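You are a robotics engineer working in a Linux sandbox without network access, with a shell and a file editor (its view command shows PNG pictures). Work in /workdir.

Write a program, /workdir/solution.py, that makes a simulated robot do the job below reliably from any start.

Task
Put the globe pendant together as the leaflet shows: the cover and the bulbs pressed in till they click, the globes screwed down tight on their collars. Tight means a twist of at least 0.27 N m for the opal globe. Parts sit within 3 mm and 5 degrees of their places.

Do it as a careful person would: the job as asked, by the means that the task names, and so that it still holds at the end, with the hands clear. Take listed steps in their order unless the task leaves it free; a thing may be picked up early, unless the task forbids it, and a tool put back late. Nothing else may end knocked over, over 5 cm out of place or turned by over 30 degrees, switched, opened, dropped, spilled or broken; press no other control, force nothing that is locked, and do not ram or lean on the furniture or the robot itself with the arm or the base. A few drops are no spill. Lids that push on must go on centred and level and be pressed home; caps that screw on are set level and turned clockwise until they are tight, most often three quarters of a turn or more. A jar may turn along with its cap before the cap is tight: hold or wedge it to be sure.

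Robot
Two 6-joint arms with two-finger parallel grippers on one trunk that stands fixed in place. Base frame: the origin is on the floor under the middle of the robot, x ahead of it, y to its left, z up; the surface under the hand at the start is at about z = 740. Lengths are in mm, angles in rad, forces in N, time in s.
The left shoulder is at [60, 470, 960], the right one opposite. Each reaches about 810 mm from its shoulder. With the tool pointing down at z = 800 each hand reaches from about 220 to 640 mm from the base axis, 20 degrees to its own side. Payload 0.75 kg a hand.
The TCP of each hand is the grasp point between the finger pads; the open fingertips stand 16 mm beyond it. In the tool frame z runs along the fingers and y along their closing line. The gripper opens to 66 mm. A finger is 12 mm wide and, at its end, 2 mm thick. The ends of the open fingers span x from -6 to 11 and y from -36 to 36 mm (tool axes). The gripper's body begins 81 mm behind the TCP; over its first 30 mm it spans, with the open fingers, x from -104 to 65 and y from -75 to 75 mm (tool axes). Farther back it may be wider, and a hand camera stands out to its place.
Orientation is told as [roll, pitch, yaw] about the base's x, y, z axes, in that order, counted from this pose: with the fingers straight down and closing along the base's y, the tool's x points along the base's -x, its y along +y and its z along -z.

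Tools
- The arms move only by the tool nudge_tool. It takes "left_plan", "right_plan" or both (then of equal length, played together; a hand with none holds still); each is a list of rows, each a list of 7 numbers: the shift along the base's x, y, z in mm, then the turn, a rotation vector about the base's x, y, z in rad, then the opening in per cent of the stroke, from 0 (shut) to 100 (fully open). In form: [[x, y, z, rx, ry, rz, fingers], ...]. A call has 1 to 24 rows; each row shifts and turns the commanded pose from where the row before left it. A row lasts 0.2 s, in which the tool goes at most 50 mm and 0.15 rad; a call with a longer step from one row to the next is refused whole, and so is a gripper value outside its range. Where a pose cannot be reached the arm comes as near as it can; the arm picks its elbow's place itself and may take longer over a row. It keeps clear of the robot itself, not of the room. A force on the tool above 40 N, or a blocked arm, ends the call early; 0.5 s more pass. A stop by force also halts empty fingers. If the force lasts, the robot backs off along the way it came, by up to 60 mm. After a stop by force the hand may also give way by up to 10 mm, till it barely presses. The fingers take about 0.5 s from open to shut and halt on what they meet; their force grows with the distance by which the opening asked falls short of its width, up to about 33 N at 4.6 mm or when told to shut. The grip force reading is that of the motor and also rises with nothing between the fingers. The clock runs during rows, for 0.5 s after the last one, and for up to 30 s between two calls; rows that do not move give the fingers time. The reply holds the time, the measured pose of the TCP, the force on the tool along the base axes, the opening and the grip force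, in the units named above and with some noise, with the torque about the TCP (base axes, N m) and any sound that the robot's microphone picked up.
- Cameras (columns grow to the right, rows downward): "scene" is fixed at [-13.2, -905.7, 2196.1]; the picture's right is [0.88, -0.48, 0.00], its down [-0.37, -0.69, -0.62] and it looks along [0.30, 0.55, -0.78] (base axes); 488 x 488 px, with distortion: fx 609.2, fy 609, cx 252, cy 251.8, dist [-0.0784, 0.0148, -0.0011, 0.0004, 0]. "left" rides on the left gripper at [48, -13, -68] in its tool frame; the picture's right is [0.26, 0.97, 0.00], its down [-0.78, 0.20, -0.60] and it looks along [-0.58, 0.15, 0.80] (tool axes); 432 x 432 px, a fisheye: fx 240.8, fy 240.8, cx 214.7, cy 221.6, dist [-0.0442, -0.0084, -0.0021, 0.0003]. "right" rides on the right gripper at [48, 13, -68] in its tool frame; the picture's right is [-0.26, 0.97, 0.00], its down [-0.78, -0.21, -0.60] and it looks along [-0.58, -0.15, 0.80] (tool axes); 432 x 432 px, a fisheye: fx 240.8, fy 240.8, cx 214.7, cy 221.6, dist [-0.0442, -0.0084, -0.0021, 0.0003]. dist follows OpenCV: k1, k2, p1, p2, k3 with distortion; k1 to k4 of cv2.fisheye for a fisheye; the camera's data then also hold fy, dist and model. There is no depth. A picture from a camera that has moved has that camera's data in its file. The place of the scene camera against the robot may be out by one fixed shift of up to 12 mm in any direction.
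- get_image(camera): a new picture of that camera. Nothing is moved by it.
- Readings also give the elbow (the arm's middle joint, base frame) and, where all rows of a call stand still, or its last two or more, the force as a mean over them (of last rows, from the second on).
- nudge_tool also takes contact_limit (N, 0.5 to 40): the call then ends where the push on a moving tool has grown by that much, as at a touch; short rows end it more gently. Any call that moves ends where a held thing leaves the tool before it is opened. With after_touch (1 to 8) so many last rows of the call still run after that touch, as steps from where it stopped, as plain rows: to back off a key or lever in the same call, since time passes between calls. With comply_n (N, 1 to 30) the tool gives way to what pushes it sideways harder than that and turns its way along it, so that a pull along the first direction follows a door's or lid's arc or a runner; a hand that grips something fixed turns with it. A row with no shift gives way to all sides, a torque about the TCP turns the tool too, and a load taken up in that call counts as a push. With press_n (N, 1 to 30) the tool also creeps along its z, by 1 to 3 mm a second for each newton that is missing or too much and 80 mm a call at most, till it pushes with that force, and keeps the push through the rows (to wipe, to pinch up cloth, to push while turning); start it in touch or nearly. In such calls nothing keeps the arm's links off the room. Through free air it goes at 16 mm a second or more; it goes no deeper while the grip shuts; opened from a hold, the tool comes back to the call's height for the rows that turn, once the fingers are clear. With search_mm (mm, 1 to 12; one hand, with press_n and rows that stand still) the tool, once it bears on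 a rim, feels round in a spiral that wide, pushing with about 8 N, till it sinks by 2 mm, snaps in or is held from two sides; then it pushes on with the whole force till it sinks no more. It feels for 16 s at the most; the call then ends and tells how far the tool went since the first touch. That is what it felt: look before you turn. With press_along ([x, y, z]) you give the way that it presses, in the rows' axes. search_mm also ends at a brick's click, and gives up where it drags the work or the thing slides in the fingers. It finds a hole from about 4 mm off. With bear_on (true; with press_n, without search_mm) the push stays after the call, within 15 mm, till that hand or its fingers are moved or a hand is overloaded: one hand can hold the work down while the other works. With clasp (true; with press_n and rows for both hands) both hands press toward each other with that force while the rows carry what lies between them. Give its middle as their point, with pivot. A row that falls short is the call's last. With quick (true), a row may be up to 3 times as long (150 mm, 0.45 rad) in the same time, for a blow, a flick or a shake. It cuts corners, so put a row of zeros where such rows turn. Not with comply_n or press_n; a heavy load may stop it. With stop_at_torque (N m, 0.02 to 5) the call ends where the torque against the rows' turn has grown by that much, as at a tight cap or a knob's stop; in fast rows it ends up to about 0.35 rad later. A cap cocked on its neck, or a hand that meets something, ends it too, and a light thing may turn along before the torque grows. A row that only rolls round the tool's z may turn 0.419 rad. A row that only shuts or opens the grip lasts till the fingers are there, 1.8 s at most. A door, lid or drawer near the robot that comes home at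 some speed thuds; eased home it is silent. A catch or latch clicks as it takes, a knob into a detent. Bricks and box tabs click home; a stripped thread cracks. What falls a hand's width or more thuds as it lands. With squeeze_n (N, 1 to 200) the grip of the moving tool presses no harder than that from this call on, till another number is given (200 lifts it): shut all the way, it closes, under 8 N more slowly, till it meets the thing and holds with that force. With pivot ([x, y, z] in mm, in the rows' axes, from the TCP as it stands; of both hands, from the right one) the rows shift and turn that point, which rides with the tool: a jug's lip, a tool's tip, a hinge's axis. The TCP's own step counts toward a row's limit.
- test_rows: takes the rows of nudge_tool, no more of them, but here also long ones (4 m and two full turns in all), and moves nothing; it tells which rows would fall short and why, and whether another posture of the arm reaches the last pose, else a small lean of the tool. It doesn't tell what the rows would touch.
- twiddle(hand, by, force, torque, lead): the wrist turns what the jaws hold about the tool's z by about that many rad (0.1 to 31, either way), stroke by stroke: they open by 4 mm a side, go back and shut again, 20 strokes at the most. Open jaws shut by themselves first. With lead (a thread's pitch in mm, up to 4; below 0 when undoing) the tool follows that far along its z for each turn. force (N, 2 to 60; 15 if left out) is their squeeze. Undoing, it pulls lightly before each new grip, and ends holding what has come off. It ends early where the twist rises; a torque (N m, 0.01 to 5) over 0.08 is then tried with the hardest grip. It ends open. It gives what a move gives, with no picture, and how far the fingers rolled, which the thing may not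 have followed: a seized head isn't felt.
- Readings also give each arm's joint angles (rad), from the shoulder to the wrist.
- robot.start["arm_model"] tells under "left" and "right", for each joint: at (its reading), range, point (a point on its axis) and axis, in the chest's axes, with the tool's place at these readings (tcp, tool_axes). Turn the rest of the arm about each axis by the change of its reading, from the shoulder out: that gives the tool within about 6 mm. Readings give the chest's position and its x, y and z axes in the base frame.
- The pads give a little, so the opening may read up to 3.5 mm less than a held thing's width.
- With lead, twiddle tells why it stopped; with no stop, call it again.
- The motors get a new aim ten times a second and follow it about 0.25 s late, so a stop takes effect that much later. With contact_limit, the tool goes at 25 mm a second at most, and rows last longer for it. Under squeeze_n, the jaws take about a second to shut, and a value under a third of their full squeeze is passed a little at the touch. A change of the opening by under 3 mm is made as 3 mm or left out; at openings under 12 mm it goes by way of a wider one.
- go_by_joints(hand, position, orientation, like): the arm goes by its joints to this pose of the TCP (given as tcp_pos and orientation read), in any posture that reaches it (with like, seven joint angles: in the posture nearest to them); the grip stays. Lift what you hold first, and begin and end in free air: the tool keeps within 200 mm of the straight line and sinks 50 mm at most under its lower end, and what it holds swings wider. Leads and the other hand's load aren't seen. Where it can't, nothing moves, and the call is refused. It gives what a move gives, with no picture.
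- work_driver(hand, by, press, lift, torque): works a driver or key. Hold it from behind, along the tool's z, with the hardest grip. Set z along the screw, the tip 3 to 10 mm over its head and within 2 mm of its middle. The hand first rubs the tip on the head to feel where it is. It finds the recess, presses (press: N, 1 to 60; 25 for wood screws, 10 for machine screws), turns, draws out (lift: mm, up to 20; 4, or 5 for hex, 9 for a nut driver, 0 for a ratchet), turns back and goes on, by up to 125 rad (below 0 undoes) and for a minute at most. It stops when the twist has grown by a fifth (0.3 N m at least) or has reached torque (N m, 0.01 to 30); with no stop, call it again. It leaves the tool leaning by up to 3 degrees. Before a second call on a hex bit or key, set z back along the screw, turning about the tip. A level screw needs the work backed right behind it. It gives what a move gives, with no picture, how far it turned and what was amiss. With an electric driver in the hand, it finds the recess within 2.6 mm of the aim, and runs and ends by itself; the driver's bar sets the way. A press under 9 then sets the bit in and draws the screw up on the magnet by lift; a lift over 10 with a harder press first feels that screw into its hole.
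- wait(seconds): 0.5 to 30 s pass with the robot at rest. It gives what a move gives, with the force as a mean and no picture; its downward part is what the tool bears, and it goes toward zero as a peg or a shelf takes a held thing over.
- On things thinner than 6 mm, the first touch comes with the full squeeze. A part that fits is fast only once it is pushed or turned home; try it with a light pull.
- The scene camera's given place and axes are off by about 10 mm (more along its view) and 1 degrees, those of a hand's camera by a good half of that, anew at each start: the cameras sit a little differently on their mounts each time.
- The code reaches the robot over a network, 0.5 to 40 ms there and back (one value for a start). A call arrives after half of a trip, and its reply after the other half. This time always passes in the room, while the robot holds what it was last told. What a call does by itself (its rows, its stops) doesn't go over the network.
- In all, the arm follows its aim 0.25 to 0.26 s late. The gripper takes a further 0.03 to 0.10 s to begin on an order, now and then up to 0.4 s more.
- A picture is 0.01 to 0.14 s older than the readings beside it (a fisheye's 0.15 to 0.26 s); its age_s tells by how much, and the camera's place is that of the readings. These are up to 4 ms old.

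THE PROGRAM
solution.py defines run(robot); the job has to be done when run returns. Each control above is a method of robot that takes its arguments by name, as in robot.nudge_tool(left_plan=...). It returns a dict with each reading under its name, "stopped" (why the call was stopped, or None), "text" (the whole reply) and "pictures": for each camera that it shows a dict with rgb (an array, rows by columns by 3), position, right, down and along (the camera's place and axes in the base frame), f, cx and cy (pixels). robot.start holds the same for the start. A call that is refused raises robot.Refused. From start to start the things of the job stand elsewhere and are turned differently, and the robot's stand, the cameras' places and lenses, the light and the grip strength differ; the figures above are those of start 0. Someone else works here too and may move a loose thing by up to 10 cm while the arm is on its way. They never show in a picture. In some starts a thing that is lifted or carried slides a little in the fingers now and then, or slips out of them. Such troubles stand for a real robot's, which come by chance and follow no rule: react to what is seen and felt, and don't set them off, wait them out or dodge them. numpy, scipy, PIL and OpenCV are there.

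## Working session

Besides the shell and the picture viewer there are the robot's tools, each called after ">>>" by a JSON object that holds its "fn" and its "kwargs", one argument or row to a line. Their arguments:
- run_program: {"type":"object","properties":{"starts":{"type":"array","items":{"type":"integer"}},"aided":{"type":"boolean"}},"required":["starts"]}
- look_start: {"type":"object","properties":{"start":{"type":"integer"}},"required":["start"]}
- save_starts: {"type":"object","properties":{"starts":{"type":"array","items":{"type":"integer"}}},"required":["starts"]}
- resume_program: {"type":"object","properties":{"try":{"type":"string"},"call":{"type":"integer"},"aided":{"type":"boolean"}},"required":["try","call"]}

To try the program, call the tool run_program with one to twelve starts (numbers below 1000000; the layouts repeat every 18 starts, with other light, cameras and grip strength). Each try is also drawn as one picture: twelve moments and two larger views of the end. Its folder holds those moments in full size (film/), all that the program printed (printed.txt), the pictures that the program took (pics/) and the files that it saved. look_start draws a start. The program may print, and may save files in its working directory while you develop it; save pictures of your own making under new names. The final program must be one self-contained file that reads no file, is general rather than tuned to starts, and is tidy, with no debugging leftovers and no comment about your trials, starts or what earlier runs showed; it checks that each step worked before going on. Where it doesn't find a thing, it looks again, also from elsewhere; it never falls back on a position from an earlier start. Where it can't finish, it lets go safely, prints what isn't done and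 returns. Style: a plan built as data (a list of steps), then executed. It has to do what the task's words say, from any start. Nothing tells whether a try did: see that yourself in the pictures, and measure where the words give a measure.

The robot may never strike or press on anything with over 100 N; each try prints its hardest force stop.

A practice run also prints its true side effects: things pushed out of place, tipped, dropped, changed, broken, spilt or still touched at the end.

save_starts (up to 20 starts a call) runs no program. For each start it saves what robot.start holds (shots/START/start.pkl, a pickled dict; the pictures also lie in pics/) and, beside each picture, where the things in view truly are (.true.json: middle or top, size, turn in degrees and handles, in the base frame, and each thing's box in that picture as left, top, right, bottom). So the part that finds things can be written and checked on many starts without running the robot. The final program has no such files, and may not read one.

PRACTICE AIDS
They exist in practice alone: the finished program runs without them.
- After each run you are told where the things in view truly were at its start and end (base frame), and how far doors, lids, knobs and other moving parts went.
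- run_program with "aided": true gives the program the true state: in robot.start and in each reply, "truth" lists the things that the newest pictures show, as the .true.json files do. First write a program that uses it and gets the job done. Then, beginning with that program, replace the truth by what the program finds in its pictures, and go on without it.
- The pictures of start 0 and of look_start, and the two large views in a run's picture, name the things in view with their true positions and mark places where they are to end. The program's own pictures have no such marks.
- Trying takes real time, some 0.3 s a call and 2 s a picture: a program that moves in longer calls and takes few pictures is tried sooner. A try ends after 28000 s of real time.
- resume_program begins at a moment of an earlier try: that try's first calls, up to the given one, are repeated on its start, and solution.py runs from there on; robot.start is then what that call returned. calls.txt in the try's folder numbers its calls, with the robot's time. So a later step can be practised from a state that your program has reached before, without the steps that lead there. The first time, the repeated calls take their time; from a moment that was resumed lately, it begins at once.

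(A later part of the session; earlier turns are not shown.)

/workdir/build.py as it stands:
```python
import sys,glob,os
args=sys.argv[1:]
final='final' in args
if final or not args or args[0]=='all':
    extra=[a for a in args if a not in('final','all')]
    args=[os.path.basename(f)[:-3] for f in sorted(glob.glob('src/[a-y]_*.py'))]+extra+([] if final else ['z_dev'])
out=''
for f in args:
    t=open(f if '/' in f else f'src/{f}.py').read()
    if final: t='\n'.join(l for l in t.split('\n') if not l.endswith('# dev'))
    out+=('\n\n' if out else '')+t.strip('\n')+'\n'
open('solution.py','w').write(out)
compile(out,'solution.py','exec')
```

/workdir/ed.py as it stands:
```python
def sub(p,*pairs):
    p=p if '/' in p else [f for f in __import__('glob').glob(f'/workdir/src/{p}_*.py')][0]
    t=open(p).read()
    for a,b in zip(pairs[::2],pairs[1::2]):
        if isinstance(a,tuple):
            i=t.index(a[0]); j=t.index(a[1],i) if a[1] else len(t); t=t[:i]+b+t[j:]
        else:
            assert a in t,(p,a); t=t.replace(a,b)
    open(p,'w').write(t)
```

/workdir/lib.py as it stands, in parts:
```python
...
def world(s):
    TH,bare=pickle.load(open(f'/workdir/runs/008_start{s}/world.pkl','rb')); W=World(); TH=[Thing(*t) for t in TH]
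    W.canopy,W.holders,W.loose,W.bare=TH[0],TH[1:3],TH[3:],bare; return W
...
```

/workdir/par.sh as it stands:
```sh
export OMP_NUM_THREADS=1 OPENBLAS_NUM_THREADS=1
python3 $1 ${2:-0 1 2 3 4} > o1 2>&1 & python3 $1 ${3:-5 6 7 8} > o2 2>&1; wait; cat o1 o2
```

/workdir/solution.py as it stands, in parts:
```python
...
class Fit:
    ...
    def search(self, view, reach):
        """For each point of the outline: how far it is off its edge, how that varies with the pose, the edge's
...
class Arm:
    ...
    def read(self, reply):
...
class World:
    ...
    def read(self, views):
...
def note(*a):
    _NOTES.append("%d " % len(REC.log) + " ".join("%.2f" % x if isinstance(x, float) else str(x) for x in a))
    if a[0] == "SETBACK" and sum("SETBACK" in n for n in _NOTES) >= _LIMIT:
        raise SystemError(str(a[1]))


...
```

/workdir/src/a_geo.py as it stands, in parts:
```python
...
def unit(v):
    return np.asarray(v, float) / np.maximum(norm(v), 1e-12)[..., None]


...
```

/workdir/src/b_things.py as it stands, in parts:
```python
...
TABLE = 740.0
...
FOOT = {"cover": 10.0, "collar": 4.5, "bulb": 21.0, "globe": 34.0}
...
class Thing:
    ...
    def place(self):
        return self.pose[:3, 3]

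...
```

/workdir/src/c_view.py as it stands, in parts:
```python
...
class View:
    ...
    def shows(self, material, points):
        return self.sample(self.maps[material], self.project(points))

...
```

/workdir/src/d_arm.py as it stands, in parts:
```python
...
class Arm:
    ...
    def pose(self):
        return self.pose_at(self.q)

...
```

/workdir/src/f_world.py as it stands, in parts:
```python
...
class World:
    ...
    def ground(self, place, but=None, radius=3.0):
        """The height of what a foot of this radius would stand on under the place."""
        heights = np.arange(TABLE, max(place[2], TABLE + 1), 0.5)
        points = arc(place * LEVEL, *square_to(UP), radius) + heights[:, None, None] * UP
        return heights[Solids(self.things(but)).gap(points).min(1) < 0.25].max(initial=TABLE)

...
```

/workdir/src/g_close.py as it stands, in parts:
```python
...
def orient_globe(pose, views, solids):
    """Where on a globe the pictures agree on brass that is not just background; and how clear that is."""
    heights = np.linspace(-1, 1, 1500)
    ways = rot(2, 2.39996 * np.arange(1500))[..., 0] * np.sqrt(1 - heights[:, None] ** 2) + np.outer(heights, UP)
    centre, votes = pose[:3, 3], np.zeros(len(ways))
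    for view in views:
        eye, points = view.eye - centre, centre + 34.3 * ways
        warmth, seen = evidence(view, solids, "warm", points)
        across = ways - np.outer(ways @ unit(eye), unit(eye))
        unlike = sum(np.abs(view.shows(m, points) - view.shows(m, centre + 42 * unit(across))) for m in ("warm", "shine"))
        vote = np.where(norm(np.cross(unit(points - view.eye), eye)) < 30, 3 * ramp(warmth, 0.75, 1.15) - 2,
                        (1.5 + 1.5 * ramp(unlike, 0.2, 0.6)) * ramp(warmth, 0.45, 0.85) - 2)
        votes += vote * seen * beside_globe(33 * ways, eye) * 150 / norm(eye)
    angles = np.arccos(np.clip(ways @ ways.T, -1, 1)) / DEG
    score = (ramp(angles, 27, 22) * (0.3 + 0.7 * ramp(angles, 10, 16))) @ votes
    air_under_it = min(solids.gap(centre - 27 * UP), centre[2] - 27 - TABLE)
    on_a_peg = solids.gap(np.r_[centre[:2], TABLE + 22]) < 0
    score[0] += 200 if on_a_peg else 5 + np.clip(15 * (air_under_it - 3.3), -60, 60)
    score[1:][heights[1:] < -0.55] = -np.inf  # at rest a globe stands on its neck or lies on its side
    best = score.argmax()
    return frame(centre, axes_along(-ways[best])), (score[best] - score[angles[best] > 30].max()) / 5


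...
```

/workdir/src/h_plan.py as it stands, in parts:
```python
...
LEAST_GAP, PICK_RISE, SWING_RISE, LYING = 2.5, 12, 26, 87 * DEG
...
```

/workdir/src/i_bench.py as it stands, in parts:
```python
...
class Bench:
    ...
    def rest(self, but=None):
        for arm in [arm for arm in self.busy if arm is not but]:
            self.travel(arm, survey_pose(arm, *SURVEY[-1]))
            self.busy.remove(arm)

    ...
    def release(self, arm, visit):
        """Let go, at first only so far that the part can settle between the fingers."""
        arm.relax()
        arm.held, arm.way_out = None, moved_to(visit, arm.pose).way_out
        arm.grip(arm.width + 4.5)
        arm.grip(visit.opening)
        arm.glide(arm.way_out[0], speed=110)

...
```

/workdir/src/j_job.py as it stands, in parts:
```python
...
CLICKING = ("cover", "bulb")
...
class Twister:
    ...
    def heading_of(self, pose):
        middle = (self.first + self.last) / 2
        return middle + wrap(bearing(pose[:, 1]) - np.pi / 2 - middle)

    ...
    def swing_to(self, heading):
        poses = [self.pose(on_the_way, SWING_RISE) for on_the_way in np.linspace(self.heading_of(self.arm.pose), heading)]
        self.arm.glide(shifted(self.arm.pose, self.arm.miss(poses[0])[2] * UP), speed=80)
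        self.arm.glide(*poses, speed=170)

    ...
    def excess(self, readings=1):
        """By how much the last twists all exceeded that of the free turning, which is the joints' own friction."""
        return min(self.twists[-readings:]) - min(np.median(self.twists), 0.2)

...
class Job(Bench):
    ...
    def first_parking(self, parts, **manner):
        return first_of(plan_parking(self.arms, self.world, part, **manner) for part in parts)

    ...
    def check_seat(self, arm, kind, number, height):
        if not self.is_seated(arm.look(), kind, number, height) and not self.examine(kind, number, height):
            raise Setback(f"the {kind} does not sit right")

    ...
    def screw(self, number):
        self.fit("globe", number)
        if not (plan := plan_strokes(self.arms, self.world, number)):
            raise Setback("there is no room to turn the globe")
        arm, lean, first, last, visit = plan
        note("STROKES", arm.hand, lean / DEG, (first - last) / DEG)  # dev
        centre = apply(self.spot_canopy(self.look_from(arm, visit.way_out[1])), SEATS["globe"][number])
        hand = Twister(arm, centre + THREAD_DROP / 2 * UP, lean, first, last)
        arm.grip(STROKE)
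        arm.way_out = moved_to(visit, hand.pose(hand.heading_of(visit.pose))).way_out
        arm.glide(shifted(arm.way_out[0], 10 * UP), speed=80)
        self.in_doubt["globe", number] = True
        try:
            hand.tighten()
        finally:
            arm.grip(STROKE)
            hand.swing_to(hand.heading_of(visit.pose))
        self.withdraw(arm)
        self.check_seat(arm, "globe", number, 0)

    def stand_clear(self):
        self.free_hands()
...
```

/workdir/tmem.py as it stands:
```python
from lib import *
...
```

```bash
cd /workdir && cat src/h_plan.py src/z_dev.py
```

```text
# ---------------------------------------------------------------------------------------------- planning moves

# place: where the part is held. points: where in the tool that place may lie. lean: how the tool best leans when
# fitting it. rise: how far over its seat it hangs clear of it.
Hold = namedtuple("Hold", "place points lean rise")
HOLDS = {"cover": Hold(2 * UP, [TIP], 45 * DEG, 14), "collar": Hold(0 * UP, [(4, 0, 12)], 15 * DEG, 17),
         "bulb": Hold(9 * UP, [TIP], 30 * DEG, 9),
         "globe": Hold(0 * UP, [(2, 0, 4), (4, 0, 10), (7, 0, 12.5)], 40 * DEG, 41)}
Visit = namedtuple("Visit", "cost pose opening way_out")
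Move = namedtuple("Move", "cost arm part pick put goal")
HEADINGS = np.arange(0, 360, 10) * DEG
LEAST_GAP, PICK_RISE, SWING_RISE, LYING = 2.5, 12, 26, 87 * DEG
TWIST_POINT = np.array([3.0, 0, 6])  # where in the tool the middle of a globe lies while it is screwed down
BODY = Solids([Thing("robot", np.eye(4))])


def moved_to(visit, pose):
    return visit._replace(pose=pose, way_out=[shifted(pose, (stop - visit.pose)[:3, 3]) for stop in visit.way_out])


def way_up(pose):
    """The steepest way in which open fingers can leave a part."""
    return unit(UP - pose[2, 1] * pose[:3, 1])


def lean_of(pose):
    return np.arctan2(-pose[..., 2, 0], -pose[..., 2, 2])


def awkwardness(arm, q):
    """How badly a posture suits fine work; infinite where the arm cannot take it."""
    cost = (4 * ramp(q[..., 2], 0.9, 0.38) ** 2 + 3 * ramp(q[..., 4], 0.6, 0.2) + ramp(q[..., 4], 1.6, 2.0)
            + 0.4 * np.abs(q[..., 3]) + 0.2 * np.abs(q[..., 5]) + ramp(q[..., 1], 1.1, 1.2))
    return np.where(arm.chain.within(q), cost, np.inf)


class Room:
    """How much room an arm, and what it holds, has among the things on the table."""

    def __init__(self, arm, things):
        self.arm, self.solids = arm, Solids(things)

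    def gap(self, centres, radii):
        return (np.minimum(self.solids.gap(centres), centres[..., 2] - TABLE) - radii).min(-1)

    def hand_gap(self, q, width):
        balls = hand_balls(round(width))
        elbow, wrist, _, tool = self.arm.chain.links(q + self.arm.errors[:6])
        centres = np.concatenate([apply(tool, balls[:, :3]), np.linspace(wrist, elbow, 8, axis=-2)[..., 1:5, :]], -2)
        centres[..., :len(balls), 2] += 7 * (balls[:, 2] > 3)  # the fingertips may come close to what is under them
        gap = self.gap(centres + self.arm.errors[6:9], np.r_[balls[:, 3], [35] * 4])
        if centres[..., :len(balls), 0].min() < 260:  # the robot keeps off its own base by its readings
            gap = np.minimum(gap, (BODY.gap(apply(self.arm.chain.pose(q), balls[:, :3])) - balls[:, 3]).min(-1))
        return gap

    def held_gap(self, q, held):
        balls = part_balls(held.kind)
        return self.gap(apply(self.arm.pose_at(q) @ held.pose, balls[:, :3]), balls[:, 3])

    def visit(self, pose, width, held=None, rise=0.0):
        """The best way to and from a pose: straight up a little, then off at a slant. None if there is no room."""
        q = self.arm.joints(pose)
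        if not self.arm.chain.within(q):
            return None
        upward = way_up(pose)
        above = shifted(pose, (rise + 12) * upward)
        climb = self.arm.joints(np.linspace(pose, above, 3))
        if not self.arm.chain.within(climb).all():
            return None
        closed = self.hand_gap(climb, width).min()
        if closed < LEAST_GAP:
            return None
        for opening in np.minimum(width + np.array([16, 11, 7]), STROKE):
            least = min(closed, self.hand_gap(climb, opening).min())
            if least > (opening - width) / 2:
                break
        visits = []
        slants = sorted((0, 0.5, -0.5, 1.0, -1.0), key=lambda slant: abs(slant + 0.6 * lean_of(pose)))
        for slant in slants if least > LEAST_GAP else ():
            end = shifted(above, 65 * turn(slant * pose[:3, 1]) @ upward)
            path = self.arm.joints(np.linspace(above, end, 6))
            if self.arm.chain.within(path).all():
                gaps = self.hand_gap(path, opening)
                if held:
                    gaps = np.minimum(gaps, self.held_gap(path, held) + 4)
                gap = min(least, (gaps - np.linspace(0, 5, 6)).min())
                if gap > LEAST_GAP:
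                    cost = awkwardness(self.arm, q) + 5 * ramp(gap, 9, 2) ** 2 + ramp(gaps[-1], 25, 0)
                    visits.append(Visit(cost, pose, opening, [above, end]))
                    if gap == least and gaps[-1] > 25:
                        break
        return min(visits, key=lambda visit: visit.cost, default=None)

    def route(self, goal, width, held=None):
        """Joint angles from here to the goal, with the arm raised on the way as much as it must be."""
        start, best = self.arm.q, (-np.inf, None)
        for lift, fold in [(0, 0), *product((0.1, 0.2, 0.32, 0.45, 0.6), (0, 0.6, 1.1))]:
            raised = np.clip(np.array([start, goal]) + lift * np.array([0, -1, fold, 0, 0, 0]), Chain.LOW, Chain.HIGH)
            path = np.vstack([np.linspace(a, b, int(np.abs(b - a).max() / 0.03) + 2)[1:]
                              for a, b in zip([start, *raised], [*raised, goal])])
            gaps = self.hand_gap(path, width)
            if held:
                gaps = np.minimum(gaps, self.held_gap(path, held))
            places = self.arm.pose_at(path)[:, :3, 3]
            wanted = np.minimum(28, np.minimum(*(gaps[k] - 3 + 0.25 * norm(places - places[k]) for k in (0, -1))))
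            best = max(best, ((gaps - wanted).min(), path), key=lambda pair: pair[0])
            if best[0] >= 0:
                break
        if best[0] < -15:
            raise Setback(f"the {self.arm.hand} arm has no clear way")
        return best[1]


def grips_on(part):
    """Poses of the tool that hold a part, each with the width that it spans and a cost of its own."""
    if part.kind == "cover":
        lines = [(side * part.pose[:3, k], width, 0) for k, width in enumerate(WIDTHS["cover"]) for side in (1, -1)
                 if abs(part.pose[2, k]) < 0.5]
    else:
        width, level = WIDTHS[part.kind][0], rot(2, HEADINGS)[:, 1]
        lines = [(way, width, 0) for way in level if part.kind == "globe" or abs(way @ part.axis) < 0.06]
        if part.kind == "globe":
            lines += [(unit(way + slope * UP), width, 3) for way, slope in product(level, (-0.3, 0.3))]
        elif tilt(part.pose) > 3 * DEG:
            lines += [(side * turn(roll * part.axis) @ unit(np.cross(UP, part.axis)), width, 8 * abs(roll))
                      for side, roll in product((1, -1), (0, 0.3, -0.3))]
    hold, balls = HOLDS[part.kind], part_balls(part.kind)
    floor = (apply(part.pose, balls[:, :3])[:, 2] - balls[:, 3]).min() + 1.5
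    grips = []
    for (way, width, cost), (rank, point) in product(lines, enumerate(hold.points)):
        down = unit(way[2] * way - UP)
        axes = np.column_stack([np.cross(way, down), way, down]) @ rot(1, np.arange(-60, 51, 5) * DEG)
        poses = pinned(apply(part.pose, hold.place), axes, point)
        tips = apply(poses, [p for side in (1, -1) for p in finger_section(15.7, width + 10, side)])
        poses[:, 2, 3] += np.maximum(floor - tips[..., 2].min(1), 0)
        grips += [(pose, width, cost + 2 * rank + 0.5 * abs(lean_of(pose))) for pose in poses]
    return grips


def can_pick(arms, part, things):
    poses, widths, _ = zip(*grips_on(part))
    for arm in arms:
        room, cost = Room(arm, things), awkwardness(arm, arm.joints(np.array(poses)))
        for k in np.argsort(cost)[:np.isfinite(cost).sum()]:
            visit = room.visit(poses[k], widths[k], Thing(part.kind, inverse(poses[k]) @ part.pose), PICK_RISE)
            if visit and visit.cost < 7:
                return True
    return False


def plan_move(arms, world, part, goals, surcharges, fitting):
    """The easiest way to carry a part to one of the goals with one grip, or None. A part in hand keeps its grip."""
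    holder, best = next((arm for arm in arms if arm.held), None), None
    arms, grips = ([holder], [(holder.pose, holder.width + 2, 0)]) if holder else (arms, grips_on(part))
    for arm in arms if grips and len(goals) else ():
        picks, widths, costs = (np.array(column) for column in zip(*grips))
        if part.kind == "bulb" and not fitting:  # on its flat base it topples unless the pads face the flat sides
            costs = costs + 8 * ramp(np.abs(picks[:, :, 1] @ part.pose[:, 1]), 0.93, 0.75)
        ease = costs + awkwardness(arm, arm.joints(picks))
        kept = np.argsort(ease)[:min(np.isfinite(ease).sum(), 150000 // len(goals))]
        picks, widths, costs, ease = picks[kept], widths[kept], costs[kept], ease[kept]
        puts = np.array(goals) @ inverse(part.pose) @ picks[:, None]
        extra = np.array(surcharges) + np.where(np.abs(puts[..., 2, 1]) < 0.33, 6 * np.abs(puts[..., 2, 1]), np.inf)
        off_lean = np.abs(lean_of(puts) - HOLDS[part.kind].lean)
        lowest, highest, weight = (-12 * DEG, 66 * DEG, 3) if fitting else (-66 * DEG, 76 * DEG, 1)
        extra += np.where((lean_of(puts) > lowest) & (lean_of(puts) < highest), weight * off_lean, np.inf)
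        room, visits = Room(arm, world.things(part)), {}

        def visit(pose, k, rise):
            key = np.round(pose * [30, 30, 30, 0.5]).astype(int).tobytes()
            if key not in visits:
                visits[key] = room.visit(pose, widths[k], Thing(part.kind, inverse(picks[k]) @ part.pose), rise)
            return visits[key]

        least = ease[:, None] + extra + awkwardness(arm, arm.joints(puts))
        for k, g in zip(*np.unravel_index(np.argsort(least, axis=None), least.shape)):
            if least[k, g] >= (best.cost - 0.3 if best else np.inf) or len(visits) > (300 if best else 1200):
                break
            pick = Visit(0, picks[k], 0, []) if holder else visit(picks[k], k, PICK_RISE)
            if pick and (put := visit(puts[k, g], k, HOLDS[part.kind].rise if fitting else PICK_RISE)):
                cost = costs[k] + extra[k, g] + pick.cost + put.cost
                if not best or cost < best.cost:
                    best = Move(cost, arm, part, pick, put, goals[g])
    return best


def plan_fitting(arms, world, part, seat):
    """Take a part straight to a seat. A globe has to have stood on its neck before, which sets it level."""
    if part.kind == "globe" and tilt(part.pose) > 15 * DEG:
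        return None
    spins = (0, np.pi) if part.kind in ("cover", "bulb") else HEADINGS - bearing(seat[:, 0])
    return plan_move(arms, world, part, seat @ frame(axes=rot(2, spins)), np.zeros(len(spins)), True)


def free_places(arms, world, part, seat):
    """Bare places on the table with room round them, and their costs; with a seat, those from which it is reached."""
    grid, usable = table_grid(0)[::4, ::4].reshape(-1, 3), world.usable[::4, ::4].ravel()
    gap = np.minimum(Solids(world.things(part)).gap(grid + 10 * UP, 100), usable)
    reach = np.max([norm((grid - arm.chain.shoulder)[:, :2]) for arm in arms], 0)
    cost = 4 * ramp(gap, 90, 35) ** 2 + np.maximum(reach - 540, 0) / 40 + np.abs(grid[:, 0] - 330) / 100
    cost[gap < 38], places = np.inf, []
    for _ in range(16):
        place, surcharge = grid[cost.argmin()], cost.min()
        if np.isinf(surcharge) or len(places) == (6 if seat is None else 4):
            break
        cost[norm(grid - place) < 45] = np.inf
        if seat is None:
            places.append((place, surcharge))
            continue
        moved = Thing(part.kind, frame(place + FOOT[part.kind] * UP, seat[:3, :3]))
        if unhindered := plan_fitting(arms, world.without(world.loose), moved, seat):
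            onward = plan_fitting(arms, world.without([part]), moved, seat)
            places.append((place, surcharge + (onward.cost if onward else unhindered.cost + 12)))
    return places


def plan_parking(arms, world, part, slant=0.0, seat=None):
    """Set a part on a free place: upright and best turned as its seat is, or at a slant with its top outward."""
    axes = turn((slant - tilt(part.pose)) * unit(np.cross(UP, part.axis))) @ part.pose[:3, :3]
    balls = part_balls(part.kind)
    height = (balls[:, 3] - balls[:, :3] @ axes[2]).max()
    if slant:
        off = np.abs(wrap(HEADINGS + bearing(axes[:, 2]))) / 3
    elif part.kind in ("cover", "bulb"):
        off = np.abs(wrap(HEADINGS + bearing(axes[:, 0]) - bearing(world.canopy.pose[:, 0]), np.pi))
    else:
        off = 0 * HEADINGS
    pairs = list(product(free_places(arms, world, part, seat), zip(HEADINGS, 3 * ramp(off, 0.15, 0.8))))
    return plan_move(arms, world, part,
                     [frame(place + height * UP, rot(2, spin) @ axes) for (place, _), (spin, _) in pairs],
                     [first + second for (_, first), (_, second) in pairs], False)


def plan_clearing(arms, world, move):
    """Take a loose part out of the way of a move that was planned without regard to them."""
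    paths = [(move.arm.track(visit.pose, *visit.way_out), visit.opening) for visit in (move.put, move.pick)]
    swept = np.vstack([apply(pose, hand_balls(round(opening))[:, :3])
                       for path, opening in paths for pose in move.arm.pose_at(path)])
    world = world.reserving(swept[swept[:, 2] < TABLE + 100], 20)
    for other, (path, opening) in product(world.loose, paths):
        if other is not move.part and Room(move.arm, [other]).hand_gap(path, opening).min() < 2 * LEAST_GAP:
            if other.parkings < 4 and (clearing := plan_parking(arms, world, other)):
                return clearing
    return None


def plan_vantage(arms, world, place, distance, lean, shunned=()):
    """An arm and a visit from which its camera sees a place past the fingertips, from another side than before."""
    headings, leans, distances = np.reshape(
        np.meshgrid(HEADINGS, np.arange(-10, 61, 10) * DEG, distance + np.array([0, 30, 70])), (3, -1))
    axes = tool_axes(headings, leans)
    poses = frame(place + 5 * axes[..., 0] - distances[:, None] * axes[..., 2], axes)
    extra = 6 * np.abs(leans - lean) + (distances - distance) / 30
    for eye in shunned:
        extra += 4 * ramp(np.abs(wrap(headings - bearing(place - eye))), 60 * DEG, 0)
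    others = Solids([thing for thing in world.things() if norm(thing.place - place) > 3])
    best = (np.inf, None, None)
    for arm in arms:
        room, least = Room(arm, world.things()), extra + awkwardness(arm, arm.joints(poses))
        for k in np.argsort(least):
            if least[k] >= best[0]:
                break
            if room.hand_gap(arm.joints(poses[k]), STROKE) > 12 and (visit := room.visit(poses[k], STROKE)):
                hidden = others.hides(place + np.outer([-17, -8, 0, 10], UP), (poses[k] @ arm.mount())[:3, 3])
                best = min(best, (visit.cost + extra[k] + 3 * hidden.sum(), arm, visit), key=lambda b: b[0])
    return best[1:]


def plan_pull(arm, world, way):
    """The visits at which an arm takes the inner stem on its side and, having drawn the canopy, lets it go."""
    stem = max(apply(world.canopy.pose, [[-60, 0, 45], [60, 0, 45]]), key=lambda place: arm.side * place[1])
    poses = pinned(stem, tool_axes(*np.reshape(np.meshgrid(HEADINGS, np.arange(40, 71, 5) * DEG), (2, -1))), TIP)
    cost = awkwardness(arm, arm.joints(poses))
    rooms = [Room(arm, [*world.things(), Thing("canopy", shifted(world.canopy.pose, by))][1:]) for by in (0, way)]
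    for k in np.argsort(cost)[:np.isfinite(cost).sum()]:
        visits = [room.visit(shifted(poses[k], by), 26) for room, by in zip(rooms, (0, way))]
        if all(visits) and max(visit.cost for visit in visits) < cost[k] + 3:
            return visits
    return None


def plan_strokes(arms, world, number):
    """The arm, lean and first and last heading with which the fingers can turn a globe farthest in one go."""
    centre, best = world.seat("globe", number)[:3, 3] + 2 * UP, (0, None)
    for (stretch, worth), arm, lean in product(((0, 1), (1, 0.45)), arms, np.arange(0, 66, 5) * DEG):
        room = Room(arm, world.things(("globe", number)))
        headings = bearing(centre - arm.chain.shoulder) + np.arange(140, -141, -4) * DEG
        q, raised = (arm.joints(pinned(centre + rise * UP, tool_axes(headings, lean), TWIST_POINT))
                     for rise in (0, SWING_RISE))
        fine = arm.chain.within(q) & arm.chain.within(raised) & (q[:, 4] > 0.3)
        fine &= (q[:, 2] > 0.72 - 0.2 * stretch) & (q[:, 1] < 1.17 + 0.04 * stretch)
        if fine.any():
            fine[fine] = room.hand_gap(q[fine], STROKE) > 7
        ends = np.flatnonzero(np.diff(np.r_[0, fine, 0]))
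        for first, last in zip(headings[ends[::2]], headings[ends[1::2] - 1]):
            if first - last > max(best[0] / worth, 15 * DEG):
                ways = [room.visit(pinned(centre, tool_axes(heading, lean), TWIST_POINT), 60)
                        for heading in (first, (first + last) / 2)]
                if any(ways):
                    best = (worth * (first - last), (arm, lean, first, last, ways[0] or ways[1]))
    return best[1]


# ---- development recorder (not in the final program)
import pickle as _pickle, time as _time, traceback as _tb
_inner_run = run
EVENTS = []
np.set_printoptions(precision=1, suppress=True, linewidth=200)
_KIND = {'pendant canopy': 'canopy', 'brass collar': 'collar', 'opal globe': 'globe', 'terminal cover': 'cover', 'capsule bulb': 'bulb'}
_NOTES = []
_LIMIT = 6


def note(*a):
    _NOTES.append("%d " % len(REC.log) + " ".join("%.2f" % x if isinstance(x, float) else str(x) for x in a))
    if a[0] == "SETBACK" and sum("SETBACK" in n for n in _NOTES) >= _LIMIT:
        raise SystemError(str(a[1]))


def mark(*a):
    EVENTS.append((a[0], len(REC.log) - 1, *[np.copy(x) if isinstance(x, np.ndarray) else x for x in a[1:]]))


def true(kind, place):
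    for e in REC.log[::-1][:6]:
        ts = [t for t in e[2].get("truth") or [] if _KIND.get(t["name"]) == kind]
        if ts:
            t = min(ts, key=lambda t: norm(np.subtract(t["centre"], place)))
            return "TRUE %s y%.0f t%.0f" % (np.subtract(t["centre"], place) + 2 * UP * (kind == "globe"), t["yaw"], t["tilt"])
    return ""


class _Rec:
    def __init__(self, robot):
        self._r = robot; self.start = robot.start; self.Refused = robot.Refused
        self.log = [("start", {}, robot.start, 0)]

    def __getattr__(self, name):
        f = getattr(self._r, name)
        def call(**kw):
            t = _time.time()
            try:
                r = f(**kw)
            except self.Refused as e:
                self.log.append((name, kw, {"refused": str(e)}, _time.time() - t)); raise
            self.log.append((name, kw, r, _time.time() - t))
            return r
        return call


def run(robot):
    global REC
    REC = _Rec(robot)
    t, c = _time.time(), _time.process_time()
    try:
        _inner_run(REC)
    except SystemError as e:
        print("DEV STOP", e, [n for n in _NOTES if "STEP" in n][-1])
    except Exception:
        print(_tb.format_exc())
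    finally:
        with open("log.pkl", "wb") as f:
            _pickle.dump(REC.log, f)
        with open("events.pkl", "wb") as f:
            _pickle.dump(EVENTS, f)
        with open("notes.txt", "w") as f:
            f.write("\n".join(_NOTES) + "\n")
        n = sum(e[0] == "get_image" for e in REC.log)
        print("real %.0f s, cpu %.0f s, %d calls, %d pics (%.0f s)" % (_time.time() - t, _time.process_time() - c, len(REC.log) - 1, n, sum(e[3] for e in REC.log if e[0] == "get_image")))
```

```bash
cd /workdir && cp -r src src_bak4 && cat > /tmp/e1.py <<'EOF'
from ed import sub
sub('i', '''        self.surveys += 1
        self.rest()
''', '''        self.views, self.surveys = [], self.surveys + 1
        self.rest()
''')
sub('j', '''            raised = [part for part in world.loose if part.kind == "globe" and part.place[2] > TABLE + 38]
            if self.surveys > 1 and (move := self.first_parking(raised)):
''', '''            raised = [part for part in world.loose if part.kind == "globe"
                      and part.place[2] - FOOT["globe"] > world.ground(part.place, part, 14) + 4]
            if move := self.first_parking(raised):
''',
'''        self.world.fitted[kind, number], self.in_doubt[kind, number] = height, True
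        self.release(arm, move.put)
        self.check_seat(arm, kind, number, height)
''', '''        self.world.fitted[kind, number], self.in_doubt[kind, number] = height, True
        self.release(arm, move.put)
        if kind in CLICKING and arm.has_clicked:
            del self.in_doubt[kind, number]
        else:
            self.check_seat(arm, kind, number, height)
''')
EOF
PYTHONPATH=. python3 /tmp/e1.py; cat tp.py | head -80; cat tq.py; cat tmem.py; ls runs | tail -20; df -h . | tail -1; free -m
```

```text
from lib import *
TT=pickle.load(open('truth.pkl','rb')); st=pickle.load(open('shots/0/start.pkl','rb'))
def tw(s):
    W=World(); rng=np.random.default_rng(s)
    for t in TT[s%18]:
        k=KIND.get(t['name']); p=np.array(t['centre']); R=rot(2,t['yaw']*DEG)
        if not k: continue
        if k in('collar','globe'): R=np.eye(3)
        if t['tilt']>3: R=rot(2,rng.uniform(0,7))@rot(0,t['tilt']*DEG)@rot(2,rng.uniform(0,7))
        if k=='globe': p=p+2*R[:,2]
        if k=='collar': p[2]+=.5
        if k in FOOT: W.loose.append(Thing(k,frame(p,R)))
        elif k=='canopy': W.canopy=Thing(k,frame([*p[:2],740],rot(2,np.pi)@R))
        else: W.holders.append(Thing(k,frame([*p[:2],740],R)))
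    if s>=18:
        by=np.r_[rng.normal(0,4,2),0]
        for t in W.things(): t.pose=shifted(t.pose,by)
        for _ in range(50):
            p=W.loose[rng.integers(len(W.loose))]; b=part_balls(p.kind); c=apply(p.pose,b[:,:3]); d=rot(2,rng.uniform(0,7))[0]*rng.uniform(40,100)
            if (c[:,2]-b[:,3]).min()<743 and (Solids(W.things(p)).gap(c+d)-b[:,3]).min()>8 and 200<(p.place+d)[0]<640 and abs((p.place+d)[1])<560: p.pose=shifted(p.pose,d); break
    g=table_grid(0); W.usable=np.minimum(g[...,0]-170,600-abs(g[...,1])); return W
def d(m): return f'{m.arm.hand[0]}{lean_of(m.pick.pose)/DEG:.0f}/{m.pick.cost:.0f},{m.put.cost:.0f}'
class Sim(Job):
    o=''
    def inspect(s,p): p.inspected=True
    def pick(s,m): s.world.loose.remove(m.part)
    def put_down(s,m): s.world.loose.append(Thing(m.part.kind,m.goal,parkings=m.part.parkings+1)); s.o+=f' [{m.part.kind[:3]} {d(m)}]'+('w%.0f'%(np.arcsin(min(1,abs(m.pick.pose[:,1]@m.part.pose[:,1])))/DEG) if m.part.kind=='bulb' else '')+(str(m.goal[:2,3]) if os.environ.get('V') else '')
    def look_from(s,a,p):
        c=s.world.canopy; piv=max(apply(c.pose,[[156,0,0],[-156,0,0]]),key=lambda p:-a.side*p[1]); c.pose=frame(piv,rot(2,a.side*28/216))@frame(-piv)@c.pose; s.o+=' PULL'; raise StopIteration
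    def draw_canopy(s):
        try: Job.draw_canopy(s)
        except StopIteration: pass
def sim(J):
    W=J.world
    try:
        for k in FOOT:
            if k==os.environ.get('R','collar'): J.make_room()
            J.o+=f' |'
            for n in W.vacant(k):
                m=J.fetch(k,n); J.o+=' '+d(m) if m.cost>7.5 or os.environ.get('V') else '.'; W.fitted[k,n]=0
                if k=='globe':
                    p=plan_strokes(J.arms,W,n); J.o+=f'({(p[2]-p[3])/DEG:.0f})' if p else '(NONE)'
    except Setback as e: J.o+=' FAIL '+str(e)
if __name__=='__main__':
 for s in map(int,sys.argv[1:]):
    J=Sim(Fake(st)); W=J.world=tw(s); t0=time.time(); J.o=f'{s}:'; sim(J)
    print(J.o,'t%.0f'%(time.time()-t0),flush=True)
from lib import *
import glob,re
for d in sorted(sum([glob.glob('runs/%s_start*'%a) for a in sys.argv[1:]],[])):
    try: N=open(d+'/notes.txt').read().split('\n')
    except: continue
    L=None; step=''; last=-9
    for l in N:
        if 'STEP' in l: step=l
        if ' push ' in l and 'bulb' in step:
            L=L or load(d[5:])
            j=int(l.split()[0])-1; n,kw,r,_=L[j]; h='left' if 'left_plan' in kw else 'right'
            ts=[t for t in r.get('truth') or [] if KIND.get(t['name'])=='bulb']
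            cs=[t for t in r.get('truth') or [] if KIND.get(t['name'])=='canopy']
            t=min(ts,key=lambda t:norm(np.subtract(t['centre'],r[h+'_tcp_pos'])))
            if j>last+1:
                print('\n',d[5:],step,j,h,r[h+'_tcp_pos'],np.degrees(r[h+'_orientation']).round(),'canopy y',cs[0]['yaw'],end='\n    ')
            last=j
            print('%s:%.0fN z%d t%d y%d%s'%(l.split()[2],r[h+'_force'][2],t['centre'][2],t['tilt'],(t['yaw']-cs[0]['yaw']+90)%180-90,' SNAP' if 'snap' in l else ''),end=' | ')
from lib import *
import resource,tracemalloc
rss('import')
L=pickle.load(open('/tmp/l.pkl','rb')); rss('log')
A=arms(L); V=views(L,A)[:20]; rss('views')
calibrate(list(A.values()),V); rss('cal')
W=World(); W.read(V); rss('read')
print([(t.kind[:3],t.place.round().tolist(),round(float(t.sure),2)) for t in W.things()])
A=list(A.values())
g=[t for t in W.loose if t.kind=='globe'][0]
plan_parking(A,W,g); rss('park')
study(g,W.things(),sorted(V,key=lambda v:norm(v.eye-g.place))[:3]); rss('study')
019_start4
019_start5
019_start6
019_start8
020_start10
020_start13
020_start4
020_start6
020_start8
020_start9
021_start14
021_start15
021_start2
021_start3
022_start19
022_start22
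022_start23
022_start30
022_start33
022_start34
/dev/vda        252G  7.2G   74G   9% /
               total        used        free      shared  buff/cache   available
Mem:            3984         383        3263          13         574        3600
Swap:              0           0           0
```

```bash
cd /workdir && cat > /tmp/e2.py <<'EOF'
from ed import sub
sub('j', '''            except Setback as setback:
                note("SETBACK"''', '''            except (Setback, ValueError, cv2.error) as setback:
                note("SETBACK"''')
EOF
PYTHONPATH=. python3 /tmp/e2.py; cat > tu.py <<'EOF'
import ast,re,collections
src=open('solution.py').read(); tree=ast.parse(src)
words=collections.Counter(re.findall(r'[A-Za-z_]\w*',src))
for n in ast.walk(tree):
    if isinstance(n,(ast.FunctionDef,ast.ClassDef)) and words[n.name]<2: print('unused def',n.name)
    if isinstance(n,(ast.Import,ast.ImportFrom)):
        for a in n.names:
            if words[a.asname or a.name]<2: print('unused import',a.name)
loads={n.id for n in ast.walk(tree) if isinstance(n,ast.Name) and isinstance(n.ctx,ast.Load)}
for n in tree.body:
    if isinstance(n,ast.Assign):
        for t in ast.walk(n.targets[0]):
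            if isinstance(t,ast.Name) and t.id not in loads: print('unused global',t.id)
al={n.attr for n in ast.walk(tree) if isinstance(n,ast.Attribute) and isinstance(n.ctx,ast.Load)}
for n in ast.walk(tree):
    if isinstance(n,ast.Attribute) and isinstance(n.ctx,ast.Store) and n.attr not in al: print('unused attr',n.attr,n.lineno)
    if isinstance(n,ast.FunctionDef):
        ld={m.id for m in ast.walk(n) if isinstance(m,ast.Name) and isinstance(m.ctx,ast.Load)}
        for m in ast.walk(n):
            if isinstance(m,ast.Name) and isinstance(m.ctx,ast.Store) and m.id not in ld and m.id!='_': print('unused local',n.name,m.id)
        for a in n.args.args:
            if a.arg not in ld and a.arg!='self': print('unused arg',n.name,a.arg)
import builtins
st={n.id for n in ast.walk(tree) if isinstance(n,ast.Name) and isinstance(n.ctx,ast.Store)}|{n.name for n in ast.walk(tree) if isinstance(n,(ast.FunctionDef,ast.ClassDef,ast.ExceptHandler))}|{n.arg for n in ast.walk(tree) if isinstance(n,ast.arg)}|{a.asname or a.name for n in ast.walk(tree) if isinstance(n,(ast.Import,ast.ImportFrom)) for a in n.names}
print('undefined',loads-st-set(dir(builtins)))
for i,l in enumerate(src.split('\n'),1):
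    if len(l)>120: print('long',i,len(l),l.strip()[:70])
    if re.search(r'\b(note|mark|true|REC|truth|pickle|open)\(',l) or '# dev' in l: print('dev',i,l)
print(len(src.split('\n')),'lines')
EOF
python3 build.py final && python3 tu.py
```

```text
undefined set()
long 1157 122 unlike = sum(np.abs(view.shows(m, points) - view.shows(m, centre + 42 
long 1714 122 poses = [self.pose(on_the_way, SWING_RISE) for on_the_way in np.linspa
2056 lines
```

```bash
cd /workdir && cat > /tmp/e3.py <<'EOF'
from ed import sub
sub('j', '''        poses = [self.pose(on_the_way, SWING_RISE) for on_the_way in np.linspace(self.heading_of(self.arm.pose), heading)]
''', '''        poses = [self.pose(passed, SWING_RISE) for passed in np.linspace(self.heading_of(self.arm.pose), heading)]
''',
'''        self.check_seat(arm, "globe", number, 0)
''', '''        self.check_seat(arm, "globe", number, 0)
        print(f"Globe {number + 1} is tight, at a twist of {hand.excess():.2f} N m.")
''')
sub('g', '''        across = ways - np.outer(ways @ unit(eye), unit(eye))
        unlike = sum(np.abs(view.shows(m, points) - view.shows(m, centre + 42 * unit(across))) for m in ("warm", "shine"))
''', '''        behind = centre + 42 * unit(ways - np.outer(ways @ unit(eye), unit(eye)))
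        unlike = sum(np.abs(view.shows(m, points) - view.shows(m, behind)) for m in ("warm", "shine"))
''')
EOF
PYTHONPATH=. python3 /tmp/e3.py; python3 build.py final && python3 tu.py; python3 build.py all; ls /tmp/l.pkl && python3 tmem.py; head -5 runs/022_start22/calls.txt; cat runs/022_start22/printed.txt; ls runs/022_start22
```

```text
undefined set()
2057 lines
/tmp/l.pkl
import 93 93 cpu 1
log 107 107 cpu 1
views 349 349 cpu 1
cal 406 382 cpu 13
read 406 372 cpu 25
[('can', [578.0, -55.0, 740.0], 0.61), ('glo', [493.0, 263.0, 740.0], 0.87), ('bul', [463.0, -365.0, 740.0], 0.9), ('glo', [626.0, 247.0, 774.0], 0.9), ('glo', [542.0, 379.0, 774.0], 0.86), ('glo', [401.0, -18.0, 774.0], 0.85), ('glo', [362.0, 252.0, 774.0], 0.83), ('cov', [577.0, -312.0, 750.0], 0.83), ('col', [447.0, -9.0, 744.0], 0.88), ('col', [276.0, 65.0, 744.0], 0.86), ('col', [287.0, -301.0, 744.0], 0.85), ('col', [305.0, -154.0, 744.0], 0.81), ('bul', [469.0, -179.0, 761.0], 0.8), ('bul', [544.0, -406.0, 765.0], 0.77), ('bul', [393.0, -405.0, 761.0], 0.75), ('bul', [437.0, -461.0, 761.0], 0.56)]
park 426 377 cpu 25
study 426 368 cpu 25
1 3.4 s nudge_tool
2 6.1 s nudge_tool
3 11.0 s nudge_tool
4 12.0 s wait
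5 12.0 s get_image
While trying to press the cover on: things round a cover have moved.
While trying to set collar 4 on: the left arm was stopped in row 5 (left hand): the held thing left the tool; the commanded pose is now the measured one.
While trying to press bulb 3 in: things round a bulb have moved.
The pendant is put together.
real 6262 s, cpu 467 s, 1972 calls, 249 pics (340 s)
calls.txt
events.pkl
film
film.png
log.pkl
notes.txt
pics
printed.txt
solution.py
```

```bash
cd /workdir && timeout 550 sh par.sh tp.py "12 30" "13 15" "0 11" "7 3" 2>&1 | cut -c1-420
```

```text
12: | [cov r-5/0,0]. |... [glo l-0/0,0]. |.... |.(192).(104).(112).(88) t12
30: | [cov r-5/0,0]. |... [glo l10/0,0]. |.... |.(168).(104).(104).(80) t10
13: | [cov r-0/0,0]. [col r15/0,0] PULL PULL |... [glo l-0/0,0]. |. [bul r30/0,1]w87.. FAIL no bulb was found t8
15: | [cov r-0/0,0]. |.... |.... |.(144).(72) [glo l40/1,1].(128) [glo l15/0,1].(68) t11
```

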